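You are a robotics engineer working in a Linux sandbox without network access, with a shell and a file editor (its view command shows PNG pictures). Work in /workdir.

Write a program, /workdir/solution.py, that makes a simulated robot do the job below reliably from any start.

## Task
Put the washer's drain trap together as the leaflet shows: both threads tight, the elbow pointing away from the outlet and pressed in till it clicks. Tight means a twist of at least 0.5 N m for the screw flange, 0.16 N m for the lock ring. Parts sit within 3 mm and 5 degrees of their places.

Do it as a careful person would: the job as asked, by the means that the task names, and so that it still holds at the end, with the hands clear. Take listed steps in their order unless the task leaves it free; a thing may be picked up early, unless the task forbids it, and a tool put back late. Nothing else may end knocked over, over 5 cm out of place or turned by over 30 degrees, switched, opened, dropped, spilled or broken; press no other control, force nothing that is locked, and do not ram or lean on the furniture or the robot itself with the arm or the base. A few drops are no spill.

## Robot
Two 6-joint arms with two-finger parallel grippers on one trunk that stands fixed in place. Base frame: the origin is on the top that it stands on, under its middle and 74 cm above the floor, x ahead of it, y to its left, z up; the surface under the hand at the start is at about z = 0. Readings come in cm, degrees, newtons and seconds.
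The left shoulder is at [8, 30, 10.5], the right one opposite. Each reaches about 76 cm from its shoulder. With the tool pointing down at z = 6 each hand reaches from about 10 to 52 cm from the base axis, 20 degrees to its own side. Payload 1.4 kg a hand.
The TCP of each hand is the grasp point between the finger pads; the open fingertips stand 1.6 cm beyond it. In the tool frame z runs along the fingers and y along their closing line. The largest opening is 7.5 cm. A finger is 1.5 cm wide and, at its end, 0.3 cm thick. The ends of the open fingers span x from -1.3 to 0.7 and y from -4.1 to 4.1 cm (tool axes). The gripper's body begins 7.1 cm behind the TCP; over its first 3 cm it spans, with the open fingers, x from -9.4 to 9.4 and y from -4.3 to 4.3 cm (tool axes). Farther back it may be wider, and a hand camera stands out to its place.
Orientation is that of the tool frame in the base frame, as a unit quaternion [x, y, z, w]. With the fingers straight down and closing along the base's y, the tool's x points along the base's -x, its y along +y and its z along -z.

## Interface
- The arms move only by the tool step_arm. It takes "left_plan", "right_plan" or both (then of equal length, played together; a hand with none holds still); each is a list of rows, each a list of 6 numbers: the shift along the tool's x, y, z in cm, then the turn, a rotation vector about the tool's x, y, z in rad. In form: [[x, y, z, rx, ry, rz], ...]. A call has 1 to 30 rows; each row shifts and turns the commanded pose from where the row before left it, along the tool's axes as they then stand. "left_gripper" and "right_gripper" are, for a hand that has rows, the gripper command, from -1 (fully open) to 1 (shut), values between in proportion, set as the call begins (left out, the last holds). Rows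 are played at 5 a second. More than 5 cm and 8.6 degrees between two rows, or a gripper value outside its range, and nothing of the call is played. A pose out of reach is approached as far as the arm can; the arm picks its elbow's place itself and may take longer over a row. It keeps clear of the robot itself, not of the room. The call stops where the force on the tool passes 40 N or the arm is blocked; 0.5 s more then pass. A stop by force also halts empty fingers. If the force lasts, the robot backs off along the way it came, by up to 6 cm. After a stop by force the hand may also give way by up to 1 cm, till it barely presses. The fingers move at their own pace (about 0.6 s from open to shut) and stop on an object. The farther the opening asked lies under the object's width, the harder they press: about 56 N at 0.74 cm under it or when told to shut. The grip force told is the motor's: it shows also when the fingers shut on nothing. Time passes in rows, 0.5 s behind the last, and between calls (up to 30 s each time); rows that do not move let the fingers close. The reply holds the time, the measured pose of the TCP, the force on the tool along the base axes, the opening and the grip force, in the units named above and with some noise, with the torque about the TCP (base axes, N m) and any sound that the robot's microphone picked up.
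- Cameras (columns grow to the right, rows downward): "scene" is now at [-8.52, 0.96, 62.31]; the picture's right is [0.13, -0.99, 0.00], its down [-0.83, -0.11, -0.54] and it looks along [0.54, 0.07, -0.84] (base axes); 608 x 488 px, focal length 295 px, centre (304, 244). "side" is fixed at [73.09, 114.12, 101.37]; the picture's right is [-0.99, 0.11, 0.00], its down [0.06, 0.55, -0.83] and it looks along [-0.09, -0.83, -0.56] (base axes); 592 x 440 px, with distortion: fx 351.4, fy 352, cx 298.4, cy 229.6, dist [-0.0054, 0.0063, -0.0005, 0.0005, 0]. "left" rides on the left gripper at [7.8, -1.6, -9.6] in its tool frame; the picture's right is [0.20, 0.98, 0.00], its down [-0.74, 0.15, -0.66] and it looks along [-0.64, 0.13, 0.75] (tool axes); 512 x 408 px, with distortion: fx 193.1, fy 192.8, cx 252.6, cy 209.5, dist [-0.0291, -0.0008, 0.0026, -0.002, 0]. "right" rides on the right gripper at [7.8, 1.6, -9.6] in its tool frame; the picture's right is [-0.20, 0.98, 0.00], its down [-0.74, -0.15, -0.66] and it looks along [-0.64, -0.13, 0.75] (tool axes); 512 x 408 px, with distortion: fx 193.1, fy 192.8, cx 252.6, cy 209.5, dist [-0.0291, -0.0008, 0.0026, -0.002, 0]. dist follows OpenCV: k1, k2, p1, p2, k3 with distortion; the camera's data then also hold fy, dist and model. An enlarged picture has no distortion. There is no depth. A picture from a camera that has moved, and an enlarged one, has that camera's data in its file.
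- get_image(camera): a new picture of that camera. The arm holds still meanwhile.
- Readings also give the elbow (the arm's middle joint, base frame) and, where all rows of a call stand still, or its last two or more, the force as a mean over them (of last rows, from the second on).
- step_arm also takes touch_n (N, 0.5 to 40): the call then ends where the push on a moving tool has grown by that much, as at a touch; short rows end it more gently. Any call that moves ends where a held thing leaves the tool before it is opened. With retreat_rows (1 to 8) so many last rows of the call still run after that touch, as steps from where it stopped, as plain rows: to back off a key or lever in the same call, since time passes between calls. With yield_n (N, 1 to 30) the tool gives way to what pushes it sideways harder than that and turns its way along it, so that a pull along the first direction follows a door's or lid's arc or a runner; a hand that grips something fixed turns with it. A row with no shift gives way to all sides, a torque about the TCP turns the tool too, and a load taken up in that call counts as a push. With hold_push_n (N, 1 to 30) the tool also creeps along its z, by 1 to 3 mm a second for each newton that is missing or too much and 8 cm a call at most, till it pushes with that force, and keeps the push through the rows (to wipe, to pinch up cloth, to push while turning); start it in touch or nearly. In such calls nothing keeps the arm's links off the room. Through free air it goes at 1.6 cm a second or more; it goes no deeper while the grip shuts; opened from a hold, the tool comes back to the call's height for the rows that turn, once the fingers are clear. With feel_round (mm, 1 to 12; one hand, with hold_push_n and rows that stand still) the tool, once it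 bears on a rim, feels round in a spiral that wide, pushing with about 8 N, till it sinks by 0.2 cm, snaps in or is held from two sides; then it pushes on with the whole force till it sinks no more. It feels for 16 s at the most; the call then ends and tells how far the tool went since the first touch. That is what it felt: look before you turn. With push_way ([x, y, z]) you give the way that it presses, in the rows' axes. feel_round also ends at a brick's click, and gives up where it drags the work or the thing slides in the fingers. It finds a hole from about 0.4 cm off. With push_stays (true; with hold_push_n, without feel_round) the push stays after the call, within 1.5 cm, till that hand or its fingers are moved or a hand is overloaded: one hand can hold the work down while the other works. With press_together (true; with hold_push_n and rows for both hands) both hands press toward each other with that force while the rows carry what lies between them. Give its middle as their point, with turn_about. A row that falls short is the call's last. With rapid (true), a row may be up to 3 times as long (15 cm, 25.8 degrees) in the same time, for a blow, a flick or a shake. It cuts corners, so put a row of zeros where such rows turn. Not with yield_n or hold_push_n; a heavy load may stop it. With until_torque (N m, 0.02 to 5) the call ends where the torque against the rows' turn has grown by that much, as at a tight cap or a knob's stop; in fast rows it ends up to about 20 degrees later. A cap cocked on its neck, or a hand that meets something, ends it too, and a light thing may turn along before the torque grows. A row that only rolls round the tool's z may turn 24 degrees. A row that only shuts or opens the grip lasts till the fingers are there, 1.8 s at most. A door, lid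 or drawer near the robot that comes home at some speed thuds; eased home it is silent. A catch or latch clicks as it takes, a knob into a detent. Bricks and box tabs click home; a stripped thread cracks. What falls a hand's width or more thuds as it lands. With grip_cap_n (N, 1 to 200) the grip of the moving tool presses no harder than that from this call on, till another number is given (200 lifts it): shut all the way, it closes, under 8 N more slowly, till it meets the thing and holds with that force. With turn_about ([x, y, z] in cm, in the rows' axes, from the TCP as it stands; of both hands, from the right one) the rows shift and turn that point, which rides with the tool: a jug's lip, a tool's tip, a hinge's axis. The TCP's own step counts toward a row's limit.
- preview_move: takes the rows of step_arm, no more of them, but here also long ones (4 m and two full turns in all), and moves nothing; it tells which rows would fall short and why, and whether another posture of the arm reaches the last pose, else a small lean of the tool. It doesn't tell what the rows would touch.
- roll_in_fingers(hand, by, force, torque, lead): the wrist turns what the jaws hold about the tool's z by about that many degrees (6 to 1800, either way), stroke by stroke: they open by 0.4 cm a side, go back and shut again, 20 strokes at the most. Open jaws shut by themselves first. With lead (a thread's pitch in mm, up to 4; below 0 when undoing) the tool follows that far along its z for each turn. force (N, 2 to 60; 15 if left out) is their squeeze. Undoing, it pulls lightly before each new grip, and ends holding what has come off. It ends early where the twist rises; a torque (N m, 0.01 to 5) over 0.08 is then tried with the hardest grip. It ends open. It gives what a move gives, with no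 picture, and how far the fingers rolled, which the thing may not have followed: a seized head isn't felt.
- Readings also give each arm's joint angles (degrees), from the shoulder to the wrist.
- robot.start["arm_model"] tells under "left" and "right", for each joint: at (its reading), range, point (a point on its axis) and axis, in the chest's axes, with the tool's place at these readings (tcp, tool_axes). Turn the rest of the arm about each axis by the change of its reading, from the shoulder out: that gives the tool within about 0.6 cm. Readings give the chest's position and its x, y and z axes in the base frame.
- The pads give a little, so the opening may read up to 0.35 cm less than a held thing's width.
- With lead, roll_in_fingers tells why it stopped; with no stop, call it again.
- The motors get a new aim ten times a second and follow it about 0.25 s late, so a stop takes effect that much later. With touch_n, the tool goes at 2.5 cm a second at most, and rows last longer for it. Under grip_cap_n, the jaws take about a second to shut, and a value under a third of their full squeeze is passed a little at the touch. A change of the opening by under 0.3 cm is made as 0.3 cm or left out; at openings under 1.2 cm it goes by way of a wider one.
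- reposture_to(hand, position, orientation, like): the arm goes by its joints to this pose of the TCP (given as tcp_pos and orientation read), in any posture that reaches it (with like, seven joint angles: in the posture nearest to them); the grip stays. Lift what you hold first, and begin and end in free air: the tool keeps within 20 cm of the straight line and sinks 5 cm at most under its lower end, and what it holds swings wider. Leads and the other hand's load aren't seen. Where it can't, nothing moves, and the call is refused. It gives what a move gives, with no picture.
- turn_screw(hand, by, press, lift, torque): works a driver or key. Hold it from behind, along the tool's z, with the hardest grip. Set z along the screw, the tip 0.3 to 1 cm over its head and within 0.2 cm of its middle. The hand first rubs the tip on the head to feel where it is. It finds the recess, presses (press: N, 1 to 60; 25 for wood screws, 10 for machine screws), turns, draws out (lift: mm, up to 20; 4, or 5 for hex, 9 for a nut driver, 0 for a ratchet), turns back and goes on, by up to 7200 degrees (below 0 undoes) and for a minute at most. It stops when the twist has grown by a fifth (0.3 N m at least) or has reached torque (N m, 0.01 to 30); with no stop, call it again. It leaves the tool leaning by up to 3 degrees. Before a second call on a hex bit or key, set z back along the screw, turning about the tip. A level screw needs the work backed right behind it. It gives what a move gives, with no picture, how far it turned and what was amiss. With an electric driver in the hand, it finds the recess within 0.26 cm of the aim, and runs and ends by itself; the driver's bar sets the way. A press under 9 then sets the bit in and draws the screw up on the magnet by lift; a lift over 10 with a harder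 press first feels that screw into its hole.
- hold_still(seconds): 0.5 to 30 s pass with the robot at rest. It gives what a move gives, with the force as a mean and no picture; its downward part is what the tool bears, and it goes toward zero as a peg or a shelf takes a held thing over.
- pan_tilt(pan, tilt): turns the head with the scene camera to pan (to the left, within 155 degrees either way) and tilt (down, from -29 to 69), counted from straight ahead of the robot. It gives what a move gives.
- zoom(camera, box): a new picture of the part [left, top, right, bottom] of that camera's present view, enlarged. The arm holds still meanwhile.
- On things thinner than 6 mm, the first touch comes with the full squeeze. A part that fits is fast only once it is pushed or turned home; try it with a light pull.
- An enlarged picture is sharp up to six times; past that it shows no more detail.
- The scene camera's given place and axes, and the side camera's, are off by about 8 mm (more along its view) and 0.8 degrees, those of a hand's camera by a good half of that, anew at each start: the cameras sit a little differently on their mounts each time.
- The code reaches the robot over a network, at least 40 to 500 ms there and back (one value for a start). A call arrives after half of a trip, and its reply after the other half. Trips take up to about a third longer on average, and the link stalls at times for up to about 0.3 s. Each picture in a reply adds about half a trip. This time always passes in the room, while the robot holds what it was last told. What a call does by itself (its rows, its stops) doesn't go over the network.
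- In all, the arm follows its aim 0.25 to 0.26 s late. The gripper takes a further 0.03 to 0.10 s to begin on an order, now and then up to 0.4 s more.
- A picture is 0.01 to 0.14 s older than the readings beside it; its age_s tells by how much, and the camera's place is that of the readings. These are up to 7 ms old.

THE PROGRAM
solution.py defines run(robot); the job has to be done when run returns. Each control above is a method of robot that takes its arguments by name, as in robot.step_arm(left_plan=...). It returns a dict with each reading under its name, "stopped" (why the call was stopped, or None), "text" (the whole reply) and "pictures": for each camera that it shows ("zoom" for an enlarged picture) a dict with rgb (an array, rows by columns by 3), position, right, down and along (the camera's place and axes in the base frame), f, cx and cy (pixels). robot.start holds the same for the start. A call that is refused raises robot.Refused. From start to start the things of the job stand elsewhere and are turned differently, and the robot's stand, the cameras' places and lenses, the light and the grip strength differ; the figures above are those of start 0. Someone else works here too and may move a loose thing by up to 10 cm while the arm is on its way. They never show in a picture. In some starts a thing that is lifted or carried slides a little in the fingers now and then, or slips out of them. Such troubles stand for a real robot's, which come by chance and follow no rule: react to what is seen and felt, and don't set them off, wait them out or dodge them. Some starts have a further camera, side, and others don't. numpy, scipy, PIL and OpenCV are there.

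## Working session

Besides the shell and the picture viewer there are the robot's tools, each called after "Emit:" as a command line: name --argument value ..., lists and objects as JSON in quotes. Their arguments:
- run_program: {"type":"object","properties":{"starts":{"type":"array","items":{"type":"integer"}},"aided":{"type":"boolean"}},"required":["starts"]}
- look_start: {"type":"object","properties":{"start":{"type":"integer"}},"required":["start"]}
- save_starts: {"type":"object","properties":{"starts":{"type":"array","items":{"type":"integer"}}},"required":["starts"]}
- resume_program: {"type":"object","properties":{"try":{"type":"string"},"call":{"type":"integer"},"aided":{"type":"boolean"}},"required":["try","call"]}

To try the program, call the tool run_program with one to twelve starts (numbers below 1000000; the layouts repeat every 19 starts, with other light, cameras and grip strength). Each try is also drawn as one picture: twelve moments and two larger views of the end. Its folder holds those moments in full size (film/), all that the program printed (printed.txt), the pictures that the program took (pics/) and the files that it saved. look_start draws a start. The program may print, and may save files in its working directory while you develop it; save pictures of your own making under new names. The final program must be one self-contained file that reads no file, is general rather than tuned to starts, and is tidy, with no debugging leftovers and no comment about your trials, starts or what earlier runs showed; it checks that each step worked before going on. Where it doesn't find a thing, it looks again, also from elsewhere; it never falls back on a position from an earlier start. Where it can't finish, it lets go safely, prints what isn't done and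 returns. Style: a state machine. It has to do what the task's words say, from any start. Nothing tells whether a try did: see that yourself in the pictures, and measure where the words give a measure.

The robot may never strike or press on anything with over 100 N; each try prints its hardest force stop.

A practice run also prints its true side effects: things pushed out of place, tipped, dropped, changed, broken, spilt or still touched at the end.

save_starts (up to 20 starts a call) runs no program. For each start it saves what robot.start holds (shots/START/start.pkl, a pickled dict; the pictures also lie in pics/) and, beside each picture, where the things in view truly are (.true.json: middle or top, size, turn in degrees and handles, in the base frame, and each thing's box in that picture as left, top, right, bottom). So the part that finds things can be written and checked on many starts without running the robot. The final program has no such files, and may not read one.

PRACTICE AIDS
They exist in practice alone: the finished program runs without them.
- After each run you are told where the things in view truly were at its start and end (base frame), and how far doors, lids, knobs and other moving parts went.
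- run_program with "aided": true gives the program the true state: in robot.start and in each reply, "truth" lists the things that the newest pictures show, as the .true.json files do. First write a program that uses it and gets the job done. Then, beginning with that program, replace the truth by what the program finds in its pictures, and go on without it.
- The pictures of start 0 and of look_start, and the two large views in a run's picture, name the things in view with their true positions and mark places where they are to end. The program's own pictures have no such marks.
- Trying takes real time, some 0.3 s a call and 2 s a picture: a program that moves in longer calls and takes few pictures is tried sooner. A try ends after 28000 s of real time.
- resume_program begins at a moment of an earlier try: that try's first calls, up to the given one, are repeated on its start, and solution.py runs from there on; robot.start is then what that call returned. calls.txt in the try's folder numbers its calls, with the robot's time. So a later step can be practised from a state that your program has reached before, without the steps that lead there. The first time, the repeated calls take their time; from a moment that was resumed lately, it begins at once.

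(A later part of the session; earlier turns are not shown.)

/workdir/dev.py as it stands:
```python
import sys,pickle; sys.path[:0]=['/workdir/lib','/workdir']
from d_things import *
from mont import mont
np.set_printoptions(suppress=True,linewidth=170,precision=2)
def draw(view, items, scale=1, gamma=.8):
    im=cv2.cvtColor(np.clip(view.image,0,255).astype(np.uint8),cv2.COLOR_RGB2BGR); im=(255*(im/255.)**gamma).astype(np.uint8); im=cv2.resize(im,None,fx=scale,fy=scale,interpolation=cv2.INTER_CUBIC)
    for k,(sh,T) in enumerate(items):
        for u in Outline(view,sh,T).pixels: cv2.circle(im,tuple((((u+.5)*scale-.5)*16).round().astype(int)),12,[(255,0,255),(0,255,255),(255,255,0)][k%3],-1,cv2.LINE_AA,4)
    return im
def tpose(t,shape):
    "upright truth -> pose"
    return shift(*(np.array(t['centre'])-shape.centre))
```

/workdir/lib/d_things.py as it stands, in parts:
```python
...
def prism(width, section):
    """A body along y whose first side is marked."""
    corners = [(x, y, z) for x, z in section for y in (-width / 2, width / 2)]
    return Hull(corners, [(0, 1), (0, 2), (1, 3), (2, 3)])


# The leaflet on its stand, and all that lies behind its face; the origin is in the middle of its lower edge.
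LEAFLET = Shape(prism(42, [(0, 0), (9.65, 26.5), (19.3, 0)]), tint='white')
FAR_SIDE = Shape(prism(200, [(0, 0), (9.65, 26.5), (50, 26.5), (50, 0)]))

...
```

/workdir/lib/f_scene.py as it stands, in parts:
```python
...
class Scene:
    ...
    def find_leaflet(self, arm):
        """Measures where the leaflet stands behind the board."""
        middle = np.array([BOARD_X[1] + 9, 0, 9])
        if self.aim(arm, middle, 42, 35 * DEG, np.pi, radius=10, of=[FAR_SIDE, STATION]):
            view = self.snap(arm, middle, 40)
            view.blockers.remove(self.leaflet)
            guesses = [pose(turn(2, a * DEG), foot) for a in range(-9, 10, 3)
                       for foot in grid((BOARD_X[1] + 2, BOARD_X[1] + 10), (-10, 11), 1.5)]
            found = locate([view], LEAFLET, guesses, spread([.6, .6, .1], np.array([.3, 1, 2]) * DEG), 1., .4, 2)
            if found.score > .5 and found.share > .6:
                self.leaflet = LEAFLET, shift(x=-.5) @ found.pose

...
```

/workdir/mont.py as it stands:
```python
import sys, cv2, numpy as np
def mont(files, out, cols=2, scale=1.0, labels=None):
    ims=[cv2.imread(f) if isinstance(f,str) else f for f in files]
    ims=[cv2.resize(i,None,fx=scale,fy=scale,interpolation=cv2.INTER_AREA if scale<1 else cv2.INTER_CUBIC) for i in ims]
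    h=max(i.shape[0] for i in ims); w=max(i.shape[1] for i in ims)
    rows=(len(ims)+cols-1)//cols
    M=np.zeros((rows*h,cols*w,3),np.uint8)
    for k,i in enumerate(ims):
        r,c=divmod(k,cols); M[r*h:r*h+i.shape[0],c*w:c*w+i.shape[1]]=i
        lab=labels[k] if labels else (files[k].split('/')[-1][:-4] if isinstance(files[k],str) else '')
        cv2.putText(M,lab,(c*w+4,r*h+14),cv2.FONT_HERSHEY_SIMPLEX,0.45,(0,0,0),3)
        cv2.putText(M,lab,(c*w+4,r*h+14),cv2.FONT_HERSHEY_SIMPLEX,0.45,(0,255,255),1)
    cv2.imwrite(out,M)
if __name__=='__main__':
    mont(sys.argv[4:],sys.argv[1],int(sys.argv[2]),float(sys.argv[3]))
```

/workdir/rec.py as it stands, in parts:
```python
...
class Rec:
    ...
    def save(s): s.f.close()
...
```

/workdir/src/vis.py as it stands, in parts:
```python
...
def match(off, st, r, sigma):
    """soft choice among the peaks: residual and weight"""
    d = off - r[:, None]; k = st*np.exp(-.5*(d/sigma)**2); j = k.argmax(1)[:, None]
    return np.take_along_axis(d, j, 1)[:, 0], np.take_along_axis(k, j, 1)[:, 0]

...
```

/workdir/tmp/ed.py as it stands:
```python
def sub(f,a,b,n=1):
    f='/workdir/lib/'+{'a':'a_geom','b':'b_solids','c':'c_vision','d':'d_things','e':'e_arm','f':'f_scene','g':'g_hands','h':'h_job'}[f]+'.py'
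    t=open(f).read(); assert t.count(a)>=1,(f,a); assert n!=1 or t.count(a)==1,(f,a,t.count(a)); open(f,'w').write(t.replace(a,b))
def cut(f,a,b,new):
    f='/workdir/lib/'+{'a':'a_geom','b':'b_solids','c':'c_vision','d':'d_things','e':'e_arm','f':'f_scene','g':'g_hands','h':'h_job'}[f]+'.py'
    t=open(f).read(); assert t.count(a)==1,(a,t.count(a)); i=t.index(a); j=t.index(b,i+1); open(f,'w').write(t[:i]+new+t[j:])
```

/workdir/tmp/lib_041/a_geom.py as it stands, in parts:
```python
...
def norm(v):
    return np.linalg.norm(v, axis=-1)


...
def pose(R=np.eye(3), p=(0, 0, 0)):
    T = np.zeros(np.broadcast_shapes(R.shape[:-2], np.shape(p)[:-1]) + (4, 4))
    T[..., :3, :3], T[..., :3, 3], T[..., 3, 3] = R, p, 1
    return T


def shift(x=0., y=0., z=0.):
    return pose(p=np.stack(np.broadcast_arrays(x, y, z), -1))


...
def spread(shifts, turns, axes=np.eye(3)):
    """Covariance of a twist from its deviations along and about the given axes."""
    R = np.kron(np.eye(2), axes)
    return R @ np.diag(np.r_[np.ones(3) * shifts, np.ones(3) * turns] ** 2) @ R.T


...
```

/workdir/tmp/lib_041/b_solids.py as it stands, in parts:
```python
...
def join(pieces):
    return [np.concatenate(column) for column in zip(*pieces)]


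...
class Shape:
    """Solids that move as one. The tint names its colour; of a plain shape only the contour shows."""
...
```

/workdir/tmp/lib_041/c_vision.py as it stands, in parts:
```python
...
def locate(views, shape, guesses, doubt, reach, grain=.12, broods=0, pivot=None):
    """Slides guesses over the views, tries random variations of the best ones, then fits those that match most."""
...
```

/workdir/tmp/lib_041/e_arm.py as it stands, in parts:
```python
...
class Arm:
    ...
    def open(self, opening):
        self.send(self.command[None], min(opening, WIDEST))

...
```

View /workdir/tmp/m.png

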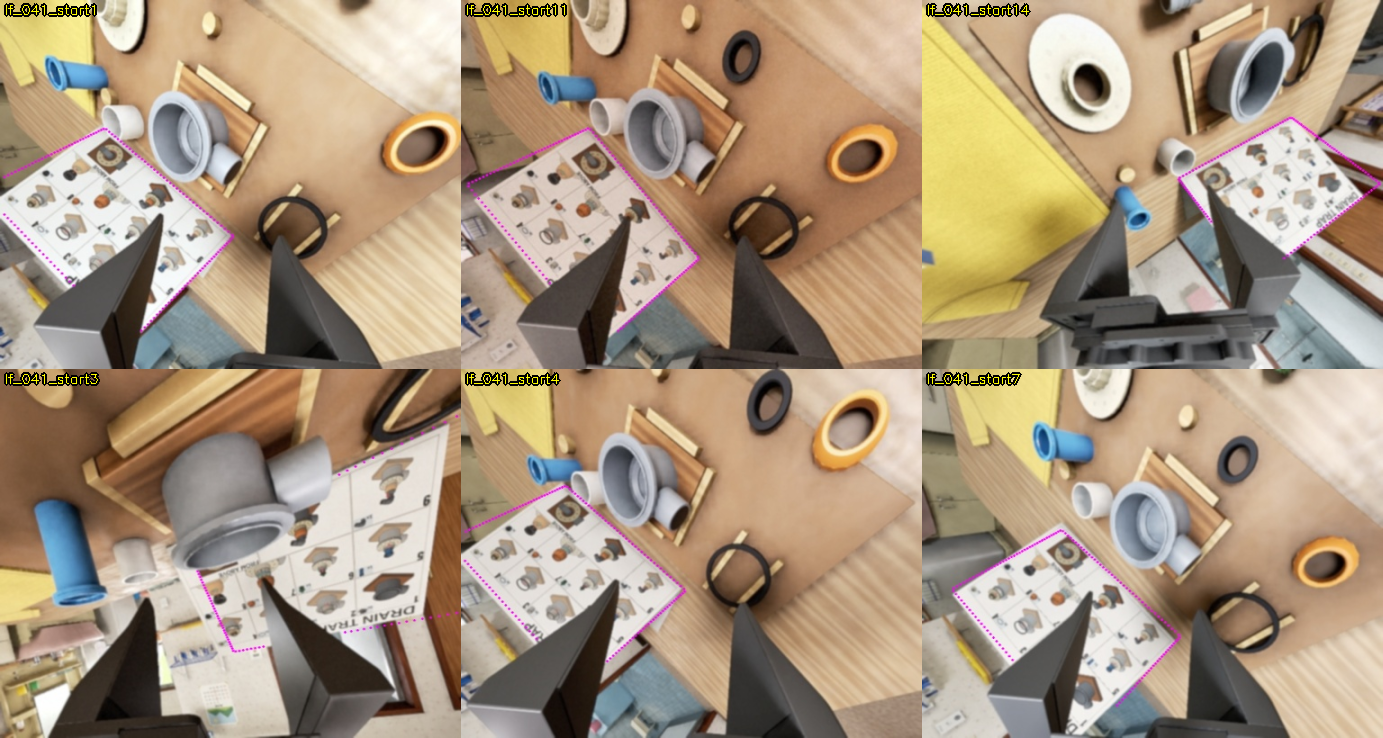

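```bash
cd /workdir/tmp; cat >> q2.py <<'E'
    r=[]
    for xt,zt in ((9.65,26.5),(11,26.5),(12.4,26.5),(13.4,26.5),(14.5,26.5),(12.4,26.1),(9.65,27.5),(9.65,28.5),(8,26.5)):
        S=Shape(prism(42,[(0,0),(xt,zt),(19.3,0)]),tint='white')
        f=locate([view],S,[TT],spread([.5,.5,.1],np.array([.3,.3,1])*DEG),1.,.4,3); r.append('%.1f/%.1f: %.2f %s'%(xt,zt,f.score,(f.pose[:2,3]-TT[:2,3])))
    print('    ',' | '.join(r))
E
python q2.py 041_start{1,4,7,11,14}
```

```text
041_start1 13 share 0.81 score 0.39 [15.05 -7.79  0.03] 1.3 true [14.55 -7.9   0.  ] 0.0 cpu 1.3
     9.7/26.5: 0.40 [0.36 0.19] | 11.0/26.5: 0.42 [0.37 0.08] | 12.4/26.5: 0.52 [ 0.29 -0.04] | 13.4/26.5: 0.62 [ 0.35 -0.11] | 14.5/26.5: 0.70 [ 0.33 -0.18] | 12.4/26.1: 0.45 [ 0.38 -0.06] | 9.7/27.5: 0.53 [0.39 0.22] | 9.7/28.5: 0.41 [0.4  0.23] | 8.0/26.5: 0.37 [0.35 0.31]
041_start4 13 share 0.81 score 0.35 [16.03 -7.16  0.  ] 2.6 true [16.06 -7.94  0.  ] 2.0 cpu 1.1
     9.7/26.5: 0.36 [0.16 0.  ] | 11.0/26.5: 0.40 [0.18 0.16] | 12.4/26.5: 0.53 [0.1  0.09] | 13.4/26.5: 0.60 [ 0.15 -0.  ] | 14.5/26.5: 0.67 [ 0.17 -0.12] | 12.4/26.1: 0.44 [0.18 0.06] | 9.7/27.5: 0.49 [ 0.22 -0.02] | 9.7/28.5: 0.38 [ 0.16 -0.01] | 8.0/26.5: 0.35 [0.18 0.01]
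041_start7 13 share 0.80 score 0.17 [19.71 -4.5   0.02] 6.2 true [19.25 -4.1   0.  ] 0.0 cpu 1.5
     9.7/26.5: 0.31 [ 0.38 -0.21] | 11.0/26.5: 0.32 [ 0.37 -0.17] | 12.4/26.5: 0.36 [ 0.36 -0.14] | 13.4/26.5: 0.46 [ 0.35 -0.13] | 14.5/26.5: 0.53 [ 0.29 -0.13] | 12.4/26.1: 0.35 [ 0.39 -0.13] | 9.7/27.5: 0.41 [ 0.39 -0.21] | 9.7/28.5: 0.31 [ 0.37 -0.23] | 8.0/26.5: 0.31 [ 0.37 -0.25]
041_start11 13 share 0.86 score 0.44 [18.74 -4.46 -0.01] -8.7 true [18.17 -4.19  0.  ] -9.0 cpu 1.6
     9.7/26.5: 0.44 [ 0.53 -0.27] | 11.0/26.5: 0.46 [ 0.55 -0.23] | 12.4/26.5: 0.58 [ 0.47 -0.18] | 13.4/26.5: 0.67 [ 0.51 -0.16] | 14.5/26.5: 0.75 [ 0.45 -0.14] | 12.4/26.1: 0.51 [ 0.55 -0.18] | 9.7/27.5: 0.57 [ 0.6  -0.28] | 9.7/28.5: 0.45 [ 0.55 -0.29] | 8.0/26.5: 0.41 [ 0.53 -0.32]
041_start14 53 share 0.85 score 0.56 [18.68  7.45  0.04] -5.1 true [19.    7.91  0.  ] -6.0 cpu 1.7
     9.7/26.5: 0.56 [-0.09 -0.39] | 11.0/26.5: 0.60 [-0.04 -0.32] | 12.4/26.5: 0.65 [-0.05 -0.21] | 13.4/26.5: 0.68 [-0.02 -0.14] | 14.5/26.5: 0.75 [-0.05 -0.02] | 12.4/26.1: 0.58 [-0.12 -0.25] | 9.7/27.5: 0.38 [-0.02 -0.32] | 9.7/28.5: 0.37 [-0.02 -0.31] | 8.0/26.5: 0.48 [-0.13 -0.33]
```

```bash
cd /workdir/tmp; sed -i 's/for xt,zt in ((9.65,26.5).*/for xt,zt in ((14.5,26.5),(15.3,26.5),(16,26.5),(17,26.5),(18,26.5),(15.3,26.2),(14.5,26.8),(13.5,26.8),(16.5,26.2)):/' q2.py; python q2.py 041_start{1,4,7,11,14} | grep -v ^041; cd ..; python - <<'E'
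from PIL import Image
im=Image.open('runs/041_start14/pics/000_side.png').crop((90,160,330,350)).resize((960,760),Image.BICUBIC); im.save('tmp/m.png')
E
```

```text
     14.5/26.5: 0.70 [ 0.33 -0.18] | 15.3/26.5: 0.68 [ 0.25 -0.18] | 16.0/26.5: 0.61 [ 0.11 -0.13] | 17.0/26.5: 0.46 [ 0.05 -0.16] | 18.0/26.5: 0.50 [ 0.26 -0.31] | 15.3/26.2: 0.72 [ 0.21 -0.19] | 14.5/26.8: 0.63 [ 0.39 -0.17] | 13.5/26.8: 0.63 [ 0.42 -0.11] | 16.5/26.2: 0.59 [ 0.11 -0.19]
     14.5/26.5: 0.67 [ 0.17 -0.12] | 15.3/26.5: 0.67 [ 0.11 -0.18] | 16.0/26.5: 0.60 [ 0.01 -0.21] | 17.0/26.5: 0.49 [-0.03 -0.27] | 18.0/26.5: 0.45 [ 0.09 -0.36] | 15.3/26.2: 0.72 [ 0.06 -0.18] | 14.5/26.8: 0.59 [ 0.24 -0.12] | 13.5/26.8: 0.58 [ 0.23 -0.03] | 16.5/26.2: 0.61 [-0.06 -0.24]
     14.5/26.5: 0.53 [ 0.29 -0.13] | 15.3/26.5: 0.49 [ 0.19 -0.12] | 16.0/26.5: 0.44 [-0.09 -0.02] | 17.0/26.5: 0.35 [ 0.41 -0.04] | 18.0/26.5: 0.32 [ 0.36 -0.04] | 15.3/26.2: 0.51 [ 0.16 -0.13] | 14.5/26.8: 0.48 [ 0.34 -0.13] | 13.5/26.8: 0.48 [ 0.4  -0.12] | 16.5/26.2: 0.42 [ 0.37 -0.06]
     14.5/26.5: 0.75 [ 0.45 -0.14] | 15.3/26.5: 0.69 [ 0.34 -0.08] | 16.0/26.5: 0.61 [0.09 0.08] | 17.0/26.5: 0.48 [-0.28  0.13] | 18.0/26.5: 0.45 [ 0.53 -0.04] | 15.3/26.2: 0.74 [ 0.3  -0.09] | 14.5/26.8: 0.67 [ 0.51 -0.15] | 13.5/26.8: 0.68 [ 0.6  -0.17] | 16.5/26.2: 0.58 [ 0.4  -0.08]
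     14.5/26.5: 0.75 [-0.05 -0.02] | 15.3/26.5: 0.74 [-0.07  0.08] | 16.0/26.5: 0.61 [-0.05  0.11] | 17.0/26.5: 0.54 [0.02 0.12] | 18.0/26.5: 0.48 [-0.02  0.19] | 15.3/26.2: 0.80 [-0.13  0.05] | 14.5/26.8: 0.60 [-0.03 -0.05] | 13.5/26.8: 0.60 [ 0.06 -0.11] | 16.5/26.2: 0.66 [-0.1   0.14]
```

View /workdir/tmp/m.png

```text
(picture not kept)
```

```bash
cd /workdir/tmp; python - <<'E'
from ed import *
sub('d','[(0, 0), (9.65, 26.5), (19.3, 0)]','[(0, 0), (15.1, 26.3), (19.3, 0)]')
sub('d','[(0, 0), (9.65, 26.5), (50, 26.5), (50, 0)]','[(0, 0), (14, 26.5), (50, 26.5), (50, 0)]')
E
sed -i '/^    r=\[\]/,$d' q2.py; python q2.py 041_start{1,2,3,4,5,7,8,9,10,11,14,15}; grep -n "LEAFLET\|FAR_SIDE" ../lib/*.py | cut -c1-150
```

```text
041_start1 13 share 0.80 score 0.73 [14.83 -8.01  0.06] -0.2 true [14.55 -7.9   0.  ] 0.0 cpu 0.8
041_start2 30 share 0.66 score 0.52 [17.1   6.42  0.02] -4.1 true [17.39  6.24  0.  ] -5.0 cpu 1.0
041_start3 28 share 0.72 score 0.64 [15.91  7.68  0.1 ] 1.5 true [15.55  7.8   0.  ] 0.0 cpu 1.4
041_start4 13 share 0.82 score 0.71 [16.12 -8.    0.06] 1.9 true [16.06 -7.94  0.  ] 2.0 cpu 1.5
041_start5 28 share 0.69 score 0.47 [16.67  6.86  0.01] 0.1 true [16.55  6.97  0.  ] -1.0 cpu 1.4
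041_start7 28 share 0.80 score 0.44 [19.27 -4.07  0.01] 0.6 true [19.25 -4.1   0.  ] 0.0 cpu 1.4
041_start8 53 share 0.74 score 0.50 [15.65  6.09  0.05] -0.7 true [15.36  5.94  0.  ] -2.0 cpu 1.8
041_start9 28 share 0.77 score 0.53 [17.6  -0.12  0.05] 5.4 true [17.57  0.13  0.  ] 4.0 cpu 1.6
041_start10 39 share 0.73 score 0.62 [16.44  6.66  0.03] 0.5 true [16.05  6.6   0.  ] 0.0 cpu 1.9
041_start11 13 share 0.85 score 0.75 [18.53 -4.26  0.05] -9.4 true [18.17 -4.19  0.  ] -9.0 cpu 1.7
041_start14 53 share 0.83 score 0.81 [19.03  7.97  0.  ] -4.6 true [19.    7.91  0.  ] -6.0 cpu 1.8
041_start15 13 share 0.75 score 0.68 [19.74  2.84  0.05] -6.7 true [19.5   2.81  0.  ] -6.0 cpu 1.7
../lib/d_things.py:43:LEAFLET = Shape(prism(42, [(0, 0), (15.1, 26.3), (19.3, 0)]), tint='white')
../lib/d_things.py:44:FAR_SIDE = Shape(prism(200, [(0, 0), (14, 26.5), (50, 26.5), (50, 0)]))
../lib/f_scene.py:95:        self.leaflet = FAR_SIDE, shift(x=BOARD_X[1] + 2)    # all of that side is taken until it is measured
../lib/f_scene.py:325:        if self.aim(arm, middle, 42, 35 * DEG, np.pi, radius=10, of=[FAR_SIDE, STATION]):
../lib/f_scene.py:330:            found = locate([view], LEAFLET, guesses, spread([.6, .6, .1], np.array([.3, 1, 2]) * DEG), 1., .4, 2)
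../lib/f_scene.py:332:                self.leaflet = LEAFLET, shift(x=-.5) @ found.pose
../lib/h_job.py:84:            if self.leaflet[0] is not LEAFLET:
```

```bash
cd /workdir/tmp; python - <<'E'
from ed import *
sub('f','found.score > .5 and found.share > .6:','found.score > .4 and found.share > .6:')
sub('f','shift(x=-.5) @ found.pose','shift(x=-.8) @ found.pose')
E
cd ..; grep -h "^DROP result pipe" runs/041_start*/out.txt | cut -c1-120; for s in 7 5; do echo "== $s"; awk '/^DROP start pipe/{f=1} /^DROP result pipe/{f=0} f' runs/041_start$s/out.txt | grep "PRINT\|^==.*\(pick\|carry\|set_down\)\|fit pipe.*s0.[4-9]" | sed -E 's/ from\([^)]*\)//; s/ cpu.*//; s/  +/ /g' | cut -c1-140 | head -60; done
```

```text
DROP result pipe z10.6 TRUE [  5.9 -17.9   5.6] t0 y30.0 -> align setbacks 1 calls 26
DROP result pipe z3.9 TRUE [  2.  -15.8   5.6] t0 y30.0 -> align setbacks 1 calls 31
DROP result pipe z7.5 TRUE [  1.8 -24.5   5.6] t0 y-151.0 -> align setbacks 1 calls 34
DROP result pipe z12.6 TRUE [-23.6   5.5   2.2] t87 y-97.0 -> align setbacks 3 calls 88
DROP result pipe z9.3 TRUE [  9.8 -16.2   3.1] t87 y-27.0 -> align setbacks 2 calls 64
DROP result pipe z8.2 TRUE [-21.2   5.2   2.2] t87 y-17.0 -> align setbacks 2 calls 70
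DROP result pipe z9.8 TRUE [  9.2 -15.4   5.6] t0 y125.0 -> align setbacks 2 calls 56
DROP result pipe z8.3 TRUE [  6.5 -24.5   5.6] t0 y-92.0 -> align setbacks 1 calls 32
DROP result pipe z11.0 TRUE [-23.8   9.4   2.2] t87 y60.0 -> align setbacks 1 calls 31
DROP result pipe z8.0 TRUE [ -4.3 -15.2   5.6] t0 y96.0 -> align setbacks 1 calls 32
DROP result pipe z14.1 TRUE [ 15.  -21.1   4.6] t45 y-97.0 -> give_up setbacks 21 calls 310
DROP result pipe z12.5 TRUE [ -3.1 -23.7   3.1] t87 y-45.0 -> align setbacks 12 calls 224
DROP result pipe z10.5 TRUE [-13.2 -10.1   5.6] t0 y159.0 -> align setbacks 1 calls 39
DROP result pipe z13.7 TRUE [  1.6 -15.1   5.6] t0 y113.0 -> align setbacks 1 calls 54
DROP result pipe z9.0 TRUE [-20.6  14.1   2.2] t87 y-153.0 -> align setbacks 6 calls 179
DROP result pipe z11.9 TRUE [ -0.6 -14.6   5.6] t0 y93.0 -> align setbacks 1 calls 27
DROP result pipe z8.7 TRUE [ -6.5 -11.1   3.1] t87 y54.0 -> align setbacks 1 calls 30
DROP result pipe z7.5 TRUE [  1.9 -25.1   5.6] t0 y-152.0 -> align setbacks 1 calls 30
DROP result pipe z10.2 TRUE [  0.1 -15.8   5.6] t0 y-141.0 -> align setbacks 1 calls 31
== 7
 #223 fit pipe v1 s0.47 e26 sh0.97 (1.48 -15.26 0.79 t0.7@49 y0) c[ 1.51 -15.22 5.49] TRUE [ 1.6 -15.1 5.6] t0 y113.0
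== #223 pipe pick
== #223 pipe pick
 #227 fit pipe v1 s0.50 e28 sh0.97 (1.67 -15.12 0.90 t0.6@51 y0) c[ 1.7 -15.08 5.6 ] TRUE [ 1.6 -15.1 5.6] t0 y113.0
 #229 fit pipe v1 s0.50 e26 sh1.00 (1.69 -15.04 0.91 t0.5@61 y0) c[ 1.71 -15. 5.61] TRUE [ 1.6 -15.1 5.6] t0 y113.0
 #243 fit pipe v1 s0.44 e19 sh0.96 (1.53 -15.17 3.87 t1.4@19 y-0) c[ 1.64 -15.13 8.57] TRUE [ 1.4 -15.3 8.6] t1 y108.0
 #243 fit pipe v1 s0.44 e19 sh0.96 (1.53 -15.17 3.87 t1.4@19 y-0) c[ 1.64 -15.13 8.57] TRUE [ 1.4 -15.3 8.6] t1 y108.0
== #243 pipe carry
 #247 fit pipe v1 s0.42 e17 sh0.95 (0.15 -0.24 15.66 t0.3@-55 y20) c[ 0.16 -0.26 20.36] TRUE [ 0. -0.4 20.3] t0 y128.0
 #247 fit pipe v1 s0.42 e17 sh0.95 (0.14 -0.24 15.66 t0.3@-55 y20) c[ 0.16 -0.26 20.36] TRUE [ 0. -0.4 20.3] t0 y128.0
 #250 fit pipe v2 s0.45 e20 sh0.95 (-0.04 -0.30 15.53 t0.7@-44 y20) c[-0.01 -0.34 20.23] TRUE [-0.1 -0.4 20.3] t0 y128.0
 #250 fit pipe v2 s0.45 e20 sh0.95 (-0.06 -0.30 15.53 t0.7@-46 y20) c[-0.02 -0.34 20.23] TRUE [-0.1 -0.4 20.3] t0 y128.0
 #740 fit pipe v1 s0.56 e27 sh1.00 (-18.32 9.92 1.98 t86.7@118 y-152) c[-20.55 14.04 2.25] TRUE [-20.6 14.1 2.2] t87 y-153.0
== #740 pipe pick
== #740 pipe pick
 #744 fit pipe v1 s0.55 e29 sh1.00 (-18.52 10.06 1.98 t86.8@118 y-152) c[-20.71 14.21 2.24] TRUE [-20.6 14.1 2.2] t87 y-153.0
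 #746 fit pipe v1 s0.52 e30 sh1.00 (-18.40 9.95 2.01 t86.8@118 y-152) c[-20.59 14.1 2.27] TRUE [-20.6 14.1 2.2] t87 y-153.0
 #755 fit pipe v1 s0.49 e29 sh0.94 (-18.34 10.06 5.34 t86.0@118 y-152) c[-20.54 14.2 5.67] TRUE [-20.6 14.2 5.7] t86 y-153.0
== #755 pipe carry
PRINT Setback: the pipe sits badly in the fingers.
== #755 pipe set_down
 #765 fit pipe v1 s0.53 e26 sh1.00 (-22.45 5.41 1.93 t86.6@111 y-159) c[-24.13 9.8 2.21] TRUE [-24.1 9.9 2.2] t87 y-160.0
== #765 pipe pick
 #769 fit pipe v1 s0.52 e30 sh1.00 (-22.51 5.46 1.98 t86.6@111 y-159) c[-24.17 9.85 2.26] TRUE [-24.1 9.9 2.2] t87 y-160.0
 #771 fit pipe v1 s0.50 e32 sh1.00 (-22.50 5.42 2.03 t86.7@111 y-159) c[-24.14 9.82 2.3 ] TRUE [-24.1 9.9 2.2] t87 y-160.0
 #782 fit pipe v1 s0.48 e33 sh0.94 (-22.39 5.36 5.41 t86.3@110 y-160) c[-23.97 9.78 5.72] TRUE [-24.1 9.9 5.7] t87 y-161.0
== #782 pipe carry
PRINT Setback: the pipe sits badly in the fingers.
== #782 pipe set_down
 #792 fit pipe v1 s0.53 e21 sh1.00 (-24.20 3.93 2.02 t87.1@106 y-164) c[-25.49 8.44 2.25] TRUE [-25.6 8.5 2.2] t87 y-164.0
== #792 pipe pick
 #798 fit pipe v1 s0.52 e28 sh1.00 (-24.34 4.11 2.00 t86.4@106 y-164) c[-25.65 8.62 2.29] TRUE [-25.6 8.5 2.2] t87 y-164.0
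 #800 fit pipe v1 s0.52 e30 sh1.00 (-24.38 4.13 2.05 t86.3@106 y-164) c[-25.66 8.64 2.35] TRUE [-25.6 8.5 2.2] t87 y-164.0
PRINT Setback: the left hand lost what it held.
 #823 fit pipe v1 s0.52 e25 sh1.00 (-24.17 3.61 2.01 t86.8@106 y-164) c[-25.46 8.12 2.27] TRUE [-25.5 8.2 2.2] t87 y-164.0
== #823 pipe pick
 #829 fit pipe v1 s0.58 e30 sh1.00 (-24.23 3.78 2.04 t86.9@106 y-164) c[-25.51 8.3 2.3 ] TRUE [-25.5 8.2 2.2] t87 y-164.0
 #831 fit pipe v1 s0.59 e33 sh1.00 (-24.22 3.76 2.13 t86.8@106 y-164) c[-25.48 8.28 2.39] TRUE [-25.5 8.2 2.2] t87 y-164.0
 #842 fit pipe v1 s0.61 e37 sh0.95 (-24.17 3.73 5.43 t86.5@107 y-163) c[-25.51 8.23 5.72] TRUE [-25.6 8.1 5.6] t87 y-163.0
== #842 pipe carry
PRINT Setback: the pipe sits badly in the fingers.
== #842 pipe set_down
 #852 fit pipe v1 s0.56 e26 sh1.00 (-23.52 5.38 2.01 t86.7@117 y-153) c[-25.64 9.56 2.29] TRUE [-25.7 9.6 2.2] t87 y-153.0
== #852 pipe pick
 #859 fit pipe v1 s0.49 e16 sh1.00 (-23.51 5.66 1.97 t85.8@117 y-153) c[-25.63 9.85 2.31] TRUE [-25.7 9.6 2.2] t87 y-153.0
 #861 fit pipe v1 s0.47 e15 sh1.00 (-23.55 5.81 1.95 t85.3@117 y-153) c[-25.66 9.99 2.33] TRUE [-25.7 9.6 2.2] t87 y-153.0
 #861 fit pipe v1 s0.47 e15 sh1.00 (-23.55 5.84 1.92 t85.1@117 y-153) c[-25.67 10.01 2.32] TRUE [-25.7 9.6 2.2] t87 y-153.0
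 #877 fit pipe v1 s0.51 e18 sh0.86 (-22.72 5.70 5.09 t87.0@116 y-154) c[-24.75 9.94 5.34] TRUE [-24.7 9.6 5.2] t88 y-154.0
== #877 pipe carry
PRINT Setback: the pipe sits badly in the fingers.
== #877 pipe set_down
 #887 fit pipe v1 s0.46 e10 sh1.00 (-20.86 6.74 1.95 t86.2@170 y-99) c[-25.48 7.56 2.25] TRUE [-25.5 7.3 2.1] t87 y-102.0
== #887 pipe pick
 #892 fit pipe v1 s0.56 e17 sh1.00 (-20.90 6.46 1.91 t86.4@169 y-100) c[-25.51 7.34 2.2 ] TRUE [-25.5 7.3 2.1] t87 y-102.0
 #894 fit pipe v1 s0.59 e19 sh1.00 (-20.82 6.46 1.93 t86.6@170 y-100) c[-25.44 7.3 2.21] TRUE [-25.5 7.3 2.1] t87 y-102.0
 #903 fit pipe v1 s0.59 e18 sh0.92 (-20.56 6.63 5.40 t86.7@170 y-99) c[-25.18 7.43 5.68] TRUE [-25.3 7.5 5.7] t87 y-102.0
== #903 pipe carry
 #907 fit pipe v1 s0.52 e15 sh0.94 (-0.26 0.09 15.62 t0.8@-50 y39) c[-0.22 0.03 20.32] TRUE [-0.6 0.1 20.2] t1 y13.0
 #910 fit pipe v2 s0.43 e13 sh0.94 (-0.49 0.13 15.55 t2.0@-34 y39) c[-0.35 0.04 20.25] TRUE [-0.5 0.1 20.1] t1 y13.0
 #910 fit pipe v2 s0.43 e13 sh0.94 (-0.54 0.15 15.55 t2.6@-33 y39) c[-0.36 0.04 20.24] TRUE [-0.5 0.1 20.1] t1 y13.0
== 5
 #196 fit pipe v1 s0.48 e20 sh1.00 (0.30 -20.50 2.85 t86.8@-137 y-47) c[ -3.15 -23.68 3.11] TRUE [ -3.1 -23.7 3.1] t87 y-45.0
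== #196 pipe pick
== #196 pipe pick
 #210 fit pipe v1 s0.44 e35 sh1.00 (0.10 -20.52 6.09 t86.1@-137 y-47) c[ -3.33 -23.71 6.41] TRUE [ -3.4 -23.8 6.4] t87 y-46.0
 #210 fit pipe v1 s0.45 e35 sh1.00 (0.05 -20.50 5.96 t85.2@-137 y-47) c[ -3.36 -23.71 6.35] TRUE [ -3.4 -23.8 6.4] t87 y-46.0
== #210 pipe carry
PRINT Setback: the pipe sits badly in the fingers.
== #210 pipe set_down
 #223 fit pipe v1 s0.40 e22 sh1.00 (-24.91 -14.00 -0.03 t0.4@16 y-0) c[-24.88 -13.99 4.67] TRUE [-24.9 -14.1 4.7] t0 y140.0
 #243 fit pipe v1 s0.40 e11 sh1.00 (-24.91 -14.15 -0.28 t1.1@79 y0) c[-24.9 -14.06 4.42] TRUE [-24.9 -14.1 4.7] t0 y140.0
PRINT Setback: the pipe was not found.
 #304 fit pipe v1 s0.40 e14 sh1.00 (-24.84 -14.06 -0.14 t1.0@89 y-0) c[-24.84 -13.97 4.56] TRUE [-24.9 -14.1 4.7] t0 y140.0
 #344 fit pipe v1 s0.40 e17 sh1.00 (-24.86 -14.18 -0.09 t1.1@62 y0) c[-24.82 -14.1 4.61] TRUE [-24.9 -14.1 4.7] t0 y140.0
PRINT Setback: the pipe was not found.
 #383 fit pipe v1 s0.51 e29 sh1.00 (-24.83 -14.08 -0.02 t0.6@68 y-0) c[-24.81 -14.04 4.68] TRUE [-24.9 -14.1 4.7] t0 y140.0
== #383 pipe pick
 #388 fit pipe v1 s0.52 e34 sh1.00 (-24.87 -14.25 0.21 t0.2@13 y-0) c[-24.85 -14.25 4.91] TRUE [-24.9 -14.1 4.7] t0 y140.0
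 #390 fit pipe v1 s0.52 e30 sh1.00 (-25.04 -14.31 0.27 t0.3@33 y-0) c[-25.02 -14.3 4.97] TRUE [-24.9 -14.1 4.7] t0 y140.0
 #408 fit pipe v1 s0.45 e21 sh0.96 (-24.91 -14.03 3.20 t0.8@-57 y0) c[-24.87 -14.09 7.9 ] TRUE [-24.9 -13.9 7.8] t1 y140.0
 #408 fit pipe v1 s0.45 e21 sh0.96 (-24.91 -14.03 3.20 t0.8@-57 y0) c[-24.87 -14.09 7.9 ] TRUE [-24.9 -13.9 7.8] t1 y140.0
== #408 pipe carry
 #410 fit pipe v1 s0.41 e17 sh0.97 (0.10 0.22 15.75 t0.6@-128 y59) c[ 0.06 0.18 20.45] TRUE [-0.1 0.3 20.4] t1 y-160.0
 #410 fit pipe v1 s0.41 e17 sh0.97 (0.10 0.22 15.75 t0.7@-127 y59) c[ 0.07 0.18 20.45] TRUE [-0.1 0.3 20.4] t1 y-160.0
 #1019 fit pipe v1 s0.44 e21 sh1.00 (-13.37 -9.97 0.91 t0.6@21 y-0) c[-13.33 -9.95 5.61] TRUE [-13.2 -10.1 5.6] t0 y159.0
== #1019 pipe pick
== #1019 pipe pick
 #1024 fit pipe v1 s0.53 e35 sh1.00 (-13.28 -10.23 1.04 t0.4@14 y-0) c[-13.25 -10.23 5.74] TRUE [-13.2 -10.1 5.6] t0 y159.0
 #1026 fit pipe v1 s0.49 e27 sh1.00 (-13.23 -10.30 1.01 t0.3@26 y-0) c[-13.21 -10.29 5.71] TRUE [-13.2 -10.1 5.6] t0 y159.0
 #1042 fit pipe v1 s0.42 e18 sh1.00 (-13.27 -10.25 4.21 t0.6@-41 y-0) c[-13.23 -10.28 8.91] TRUE [-13.3 -10. 8.8] t1 y159.0
 #1042 fit pipe v1 s0.42 e18 sh1.00 (-13.27 -10.25 4.22 t0.6@-41 y-0) c[-13.23 -10.28 8.92] TRUE [-13.3 -10. 8.8] t1 y159.0
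== #1042 pipe carry
```

```bash
cd /workdir; cat > tmp/sc.py <<'E'
import re,glob,sys,numpy as np,collections
rows=collections.defaultdict(list)
for f in sum([glob.glob('runs/%s_start*/out.txt'%r) for r in sys.argv[1:]],[]):
    state=''; groups=collections.defaultdict(list)
    for l in open(f):
        m=re.match(r'== #\d+ \S+ (\w+)',l)
        if m: state=m[1]
        m=re.match(r'\s+#(\d+) fit ([a-z ]+) v1 s([\d.]+) e(\S+) sh([\d.]+) \(.*? t([\d.]+)@.*c\[(.*?)\].*TRUE \[(.*?)\] t(\d+)',l)
        if m and state in('take_stock','find_again'):
            c,t=[np.array(m[k].split(),float) for k in (7,8)]
            groups[m[1],m[2]].append((float(m[4]),float(m[3]),float(m[5]),np.linalg.norm((c-t)[:2]),min(abs(float(m[6])-int(m[9])),abs(180-float(m[6])-int(m[9])) if m[2]!='elbow' else abs(180-float(m[6])-int(m[9]))),f[5:16],m[1]))
    for (c,p),g in groups.items(): rows[p].append(max(g))
for p,r in rows.items():
    good=sorted(x[1] for x in r if x[3]<1 and x[4]<12); near=sorted((x[1] for x in r if x[3]<3.5 and not(x[3]<1 and x[4]<12)),reverse=True); bad=sorted(((x[1],x[2],x[5],x[6]) for x in r if x[3]>=3.5),reverse=True)
    print(p,len(good),'good low',good[:6],'| near-wrong',near[:5],'| elsewhere',len(bad),[b[:2] for b in bad[:5]])
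E
python tmp/sc.py 040 041 039
```

```text
gasket 68 good low [0.23, 0.33, 0.34, 0.34, 0.35, 0.35] | near-wrong [0.18, 0.11] | elsewhere 30 [(0.22, 1.0), (0.18, 1.0), (0.18, 0.86), (0.17, 1.0), (0.16, 0.99)]
pipe 112 good low [0.29, 0.32, 0.32, 0.33, 0.34, 0.35] | near-wrong [0.63, 0.58, 0.56, 0.56, 0.51] | elsewhere 63 [(0.39, 0.71), (0.36, 1.0), (0.36, 0.93), (0.35, 0.93), (0.32, 1.0)]
basket 81 good low [0.49, 0.55, 0.57, 0.58, 0.58, 0.59] | near-wrong [] | elsewhere 0 []
lock ring 70 good low [0.31, 0.32, 0.33, 0.33, 0.33, 0.33] | near-wrong [0.34, 0.33, 0.26, 0.26, 0.26] | elsewhere 6 [(0.49, 1.0), (0.48, 1.0), (0.48, 0.99), (0.45, 1.0), (0.37, 1.0)]
bush 57 good low [0.45, 0.47, 0.53, 0.53, 0.54, 0.54] | near-wrong [] | elsewhere 2 [(0.18, 0.98), (0.11, 0.21)]
flange 73 good low [0.32, 0.4, 0.43, 0.43, 0.48, 0.49] | near-wrong [] | elsewhere 21 [(0.44, 1.0), (0.41, 1.0), (0.23, 1.0), (0.23, 0.76), (0.22, 1.0)]
elbow 86 good low [0.27, 0.29, 0.3, 0.34, 0.34, 0.34] | near-wrong [0.51, 0.48, 0.47, 0.35, 0.32] | elsewhere 13 [(0.31, 0.47), (0.29, 1.0), (0.28, 0.58), (0.27, 1.0), (0.26, 0.67)]
cup 112 good low [0.36, 0.41, 0.42, 0.44, 0.45, 0.46] | near-wrong [] | elsewhere 18 [(0.42, 0.83), (0.3, 0.73), (0.3, 0.53), (0.28, 1.0), (0.25, 0.64)]
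```

```bash
cd /workdir; cat >> tmp/sc.py <<'E'
M={'flange':.33,'elbow':.3}
for p,r in rows.items():
    print(p,'rejected good:',collections.Counter('%s %.2f'%(x[5],x[1]) for x in r if x[3]<1 and x[4]<12 and x[1]<=M.get(p,.42)).most_common(14))
    print('   accepted bad:',['%s#%s %.2f d%.1f t%.0f'%(x[5],x[6],x[1],x[3],x[4]) for x in r if not(x[3]<1 and x[4]<12) and x[1]>M.get(p,.42)-.06][:14])
E
python tmp/sc.py 040 041 039 | tail -16 | sed "s/_start/_/g; s/'//g"
```

```text
gasket rejected good: [(041_3/ 0.34, 2), (041_3/ 0.35, 2), (041_11 0.38, 1), (041_3/ 0.23, 1), (041_3/ 0.39, 1), (041_3/ 0.33, 1), (041_3/ 0.42, 1)]
   accepted bad: []
pipe rejected good: [(041_5/ 0.40, 5), (041_14 0.42, 4), (041_5/ 0.39, 3), (041_5/ 0.35, 3), (041_5/ 0.38, 2), (041_5/ 0.29, 1), (041_5/ 0.33, 1), (041_5/ 0.32, 1), (041_5/ 0.34, 1), (041_5/ 0.42, 1), (041_4/ 0.36, 1), (041_4/ 0.32, 1), (041_4/ 0.40, 1), (041_7/ 0.38, 1)]
   accepted bad: [041_11#740 0.39 d3.9 t68, 041_4/#160 0.38 d0.3 t24, 041_4/#181 0.38 d0.2 t20, 041_4/#183 0.37 d0.1 t25, 041_4/#259 0.37 d0.8 t23, 041_4/#305 0.38 d0.8 t22, 041_4/#318 0.38 d0.2 t20, 041_4/#336 0.37 d0.3 t20, 041_4/#393 0.42 d0.2 t14, 041_4/#433 0.38 d0.3 t19, 041_4/#488 0.39 d0.6 t20, 041_4/#490 0.40 d0.6 t17, 041_4/#508 0.38 d0.4 t23, 041_4/#555 0.37 d0.1 t22]
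basket rejected good: []
   accepted bad: []
lock ring rejected good: [(040_22 0.33, 1), (040_22 0.31, 1), (040_24 0.40, 1), (040_24 0.32, 1), (040_36 0.40, 1), (040_36 0.34, 1), (040_32 0.39, 1), (040_32 0.34, 1), (041_4/ 0.36, 1), (041_3/ 0.33, 1), (041_3/ 0.36, 1), (039_22 0.33, 1), (039_22 0.35, 1), (039_32 0.40, 1)]
   accepted bad: [040_22#71 0.48 d19.1 t58, 041_4/#917 0.45 d13.7 t75, 041_3/#69 0.37 d19.0 t57, 041_3/#891 0.49 d20.6 t59, 039_22#71 0.48 d19.0 t57]
bush rejected good: []
   accepted bad: []
flange rejected good: [(041_15 0.32, 1)]
   accepted bad: [041_4/#70 0.44 d27.3 t59, 041_8/#656 0.41 d25.4 t56]
elbow rejected good: [(041_11 0.30, 1), (041_3/ 0.29, 1), (041_3/ 0.27, 1)]
   accepted bad: [040_27#73 0.48 d0.5 t16, 040_32#78 0.27 d31.7 t62, 040_32#690 0.35 d2.4 t5, 041_4/#1107 0.32 d1.0 t6, 041_14#69 0.51 d0.3 t17, 041_3/#312 0.26 d19.7 t67, 041_7/#351 0.28 d17.6 t65, 039_27#77 0.47 d0.4 t14, 039_32#77 0.29 d31.8 t65, 039_32#137 0.31 d28.9 t64]
cup rejected good: [(041_7/ 0.41, 1), (041_7/ 0.36, 1), (041_7/ 0.42, 1)]
   accepted bad: [040_23#76 0.42 d60.3 t89]
```

```bash
cd /workdir; grep "fit lock ring" runs/040_start22/out.txt | head -22 | sed -E 's/ from\([^)]*\)//; s/  +/ /g' | cut -c1-150;  grep "#70 fit flange" runs/041_start4/out.txt | sed -E 's/ from\([^)]*\)//; s/  +/ /g' | cut -c1-150; ls runs/040_start22/dbg | grep lockring | head -12 | tr '\n' ' '; ls runs/041_start4/dbg | grep ^0070
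```

```text
 #65 fit lock ring v1 s0.33 e9 sh1.00 (-16.39 27.87 0.85 t18.2@-151 y-46) c[-16.85 27.61 2.46] TRUE [-16.8 27.7 2.3] t13 y161.0
 #65 fit lock ring v1 s0.34 e5 sh1.00 (-17.87 29.07 3.50 t107.6@-65 y25) c[-17.19 27.6 2.98] TRUE [-16.8 27.7 2.3] t13 y161.0
 #65 fit lock ring v1 s0.33 e5 sh0.99 (-16.73 27.80 4.08 t166.3@-1 y-92) c[-16.33 27.8 2.43] TRUE [-16.8 27.7 2.3] t13 y161.0
 #68 fit lock ring v1 s0.31 e6 sh1.00 (-16.94 26.71 1.16 t12.4@133 y-157) c[-17.19 26.98 2.82] TRUE [-16.8 27.7 2.3] t13 y161.0
 #68 fit lock ring v1 s0.27 e1 sh1.00 (-18.41 27.83 3.51 t107.7@-44 y46) c[-17.25 26.7 2.99] TRUE [-16.8 27.7 2.3] t13 y161.0
 #68 fit lock ring v1 s0.34 e4 sh1.00 (-17.14 27.58 4.29 t157.9@-98 y165) c[-17.23 26.94 2.71] TRUE [-16.8 27.7 2.3] t13 y161.0
 #71 fit lock ring v1 s0.10 e-19 sh1.00 (2.78 20.62 2.82 t17.1@-36 y45) c[ 3.19 20.32 4.45] TRUE [-16.8 27.7 2.3] t13 y161.0
 #71 fit lock ring v1 s0.48 e15 sh1.00 (1.21 19.88 3.65 t70.9@90 y-180) c[ 1.21 21.49 4.2 ] TRUE [-16.8 27.7 2.3] t13 y161.0
 #71 fit lock ring v1 s0.09 e-11 sh1.00 (1.69 20.74 5.48 t161.1@175 y80) c[ 1.14 20.79 3.87] TRUE [-16.8 27.7 2.3] t13 y161.0
 #434 fit lock ring v1 s0.08 e-21 sh1.00 (1.28 20.98 3.70 t71.7@89 y179) c[ 1.31 22.59 4.23] TRUE [-16.8 27.8 2.3] t13 y161.0
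 #434 fit lock ring v1 s0.31 e7 sh0.96 (1.49 20.43 4.08 t85.9@90 y-180) c[ 1.49 22.13 4.2 ] TRUE [-16.8 27.8 2.3] t13 y161.0
 #436 fit lock ring v1 s0.12 e-17 sh1.00 (1.59 21.45 3.98 t83.1@89 y179) c[ 1.61 23.13 4.18] TRUE [-16.8 27.8 2.3] t13 y161.0
 #436 fit lock ring v1 s0.40 e17 sh0.96 (2.94 21.89 4.36 t94.4@91 y-180) c[ 2.93 23.59 4.23] TRUE [-16.8 27.8 2.3] t13 y161.0
 #444 fit lock ring v1 s0.57 e41 sh1.00 (-16.24 27.75 0.78 t14.9@173 y-112) c[-16.67 27.81 2.42] TRUE [-16.8 27.8 2.3] t13 y161.0
 #444 fit lock ring v1 s0.35 e5 sh1.00 (-17.24 29.12 3.47 t113.5@-90 y0) c[-17.23 27.56 2.8 ] TRUE [-16.8 27.8 2.3] t13 y161.0
 #444 fit lock ring v1 s0.25 e-0 sh1.00 (-17.33 27.81 3.92 t158.0@-2 y-94) c[-16.7 27.79 2.35] TRUE [-16.8 27.8 2.3] t13 y161.0
 #449 fit lock ring v1 s0.59 e55 sh1.00 (-16.34 27.77 0.73 t12.5@172 y-112) c[-16.7 27.82 2.39] TRUE [-16.8 27.8 2.3] t13 y161.0
 #451 fit lock ring v1 s0.61 e55 sh1.00 (-16.25 27.74 0.77 t12.6@175 y-112) c[-16.62 27.77 2.43] TRUE [-16.8 27.8 2.3] t13 y161.0
 #463 fit lock ring v1 s0.44 e28 sh0.95 (-15.66 27.72 4.51 t12.8@172 y-113) c[-16.03 27.77 6.17] TRUE [-16.2 27.8 6. ] t13 y158.0
 #463 fit lock ring v1 s0.44 e28 sh0.96 (-15.66 27.72 4.51 t12.8@172 y-112) c[-16.03 27.78 6.17] TRUE [-16.2 27.8 6. ] t13 y158.0
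 #466 fit lock ring v1 s0.49 e35 sh0.96 (-0.19 0.09 16.30 t1.1@-50 y110) c[-0.17 0.06 18. ] TRUE [-0.2 0. 18. ] t1 y21.0
 #469 fit lock ring v2 s0.53 e38 sh0.96 (-0.21 0.02 16.31 t1.0@-69 y110) c[-0.2 -0.01 18.01] TRUE [-0.2 0. 18. ] t1 y21.0
 #70 fit flange v1 s0.23 e-4 sh1.00 (10.36 -12.95 1.66 t27.5@24 y113) c[ 11.36 -12.49 3.79] TRUE [-11.2 -22.7 3.3] t0 y-132.0
 #70 fit flange v1 s0.22 e-3 sh1.00 (11.66 -12.10 5.59 t156.4@-176 y97) c[ 10.7 -12.16 3.39] TRUE [-11.2 -22.7 3.3] t0 y-132.0
 #70 fit flange v1 s0.44 e21 sh1.00 (14.85 -9.67 6.05 t120.8@-178 y-87) c[12.79 -9.75 4.82] TRUE [-11.2 -22.7 3.3] t0 y-132.0
0065_008_lockring_0.jpg 0065_009_lockring_0.jpg 0065_010_lockring_0.jpg 0068_011_lockring_0.jpg 0068_012_lockring_0.jpg 0068_013_lockring_0.jpg 0071_014_lockring_0.jpg 0071_015_lockring_0.jpg 0071_016_lockring_0.jpg 0434_109_lockring_0.jpg 0434_110_lockring_0.jpg 0436_111_lockring_0.jpg 0070_014_flange_0.jpg
0070_015_flange_0.jpg
0070_016_flange_0.jpg
```

```bash
cd /workdir; d=runs/040_start22/dbg; python mont.py tmp/m.png 3 0.9 $d/0065_008* $d/0068_011* $d/0071_015* $d/0444_*lockring_0.jpg runs/041_start4/dbg/0070_016* runs/041_start5/dbg/0223_*pipe_0.jpg 2>&1 | tail -1; python mont.py tmp/m.png 3 0.9 $d/0065_008* $d/0068_011* $d/0071_015* $(ls $d/0444_* | head -1) runs/041_start4/dbg/0070_016* $(ls runs/041_start5/dbg/0223_* | head -1)
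```

```text
(no output)
```

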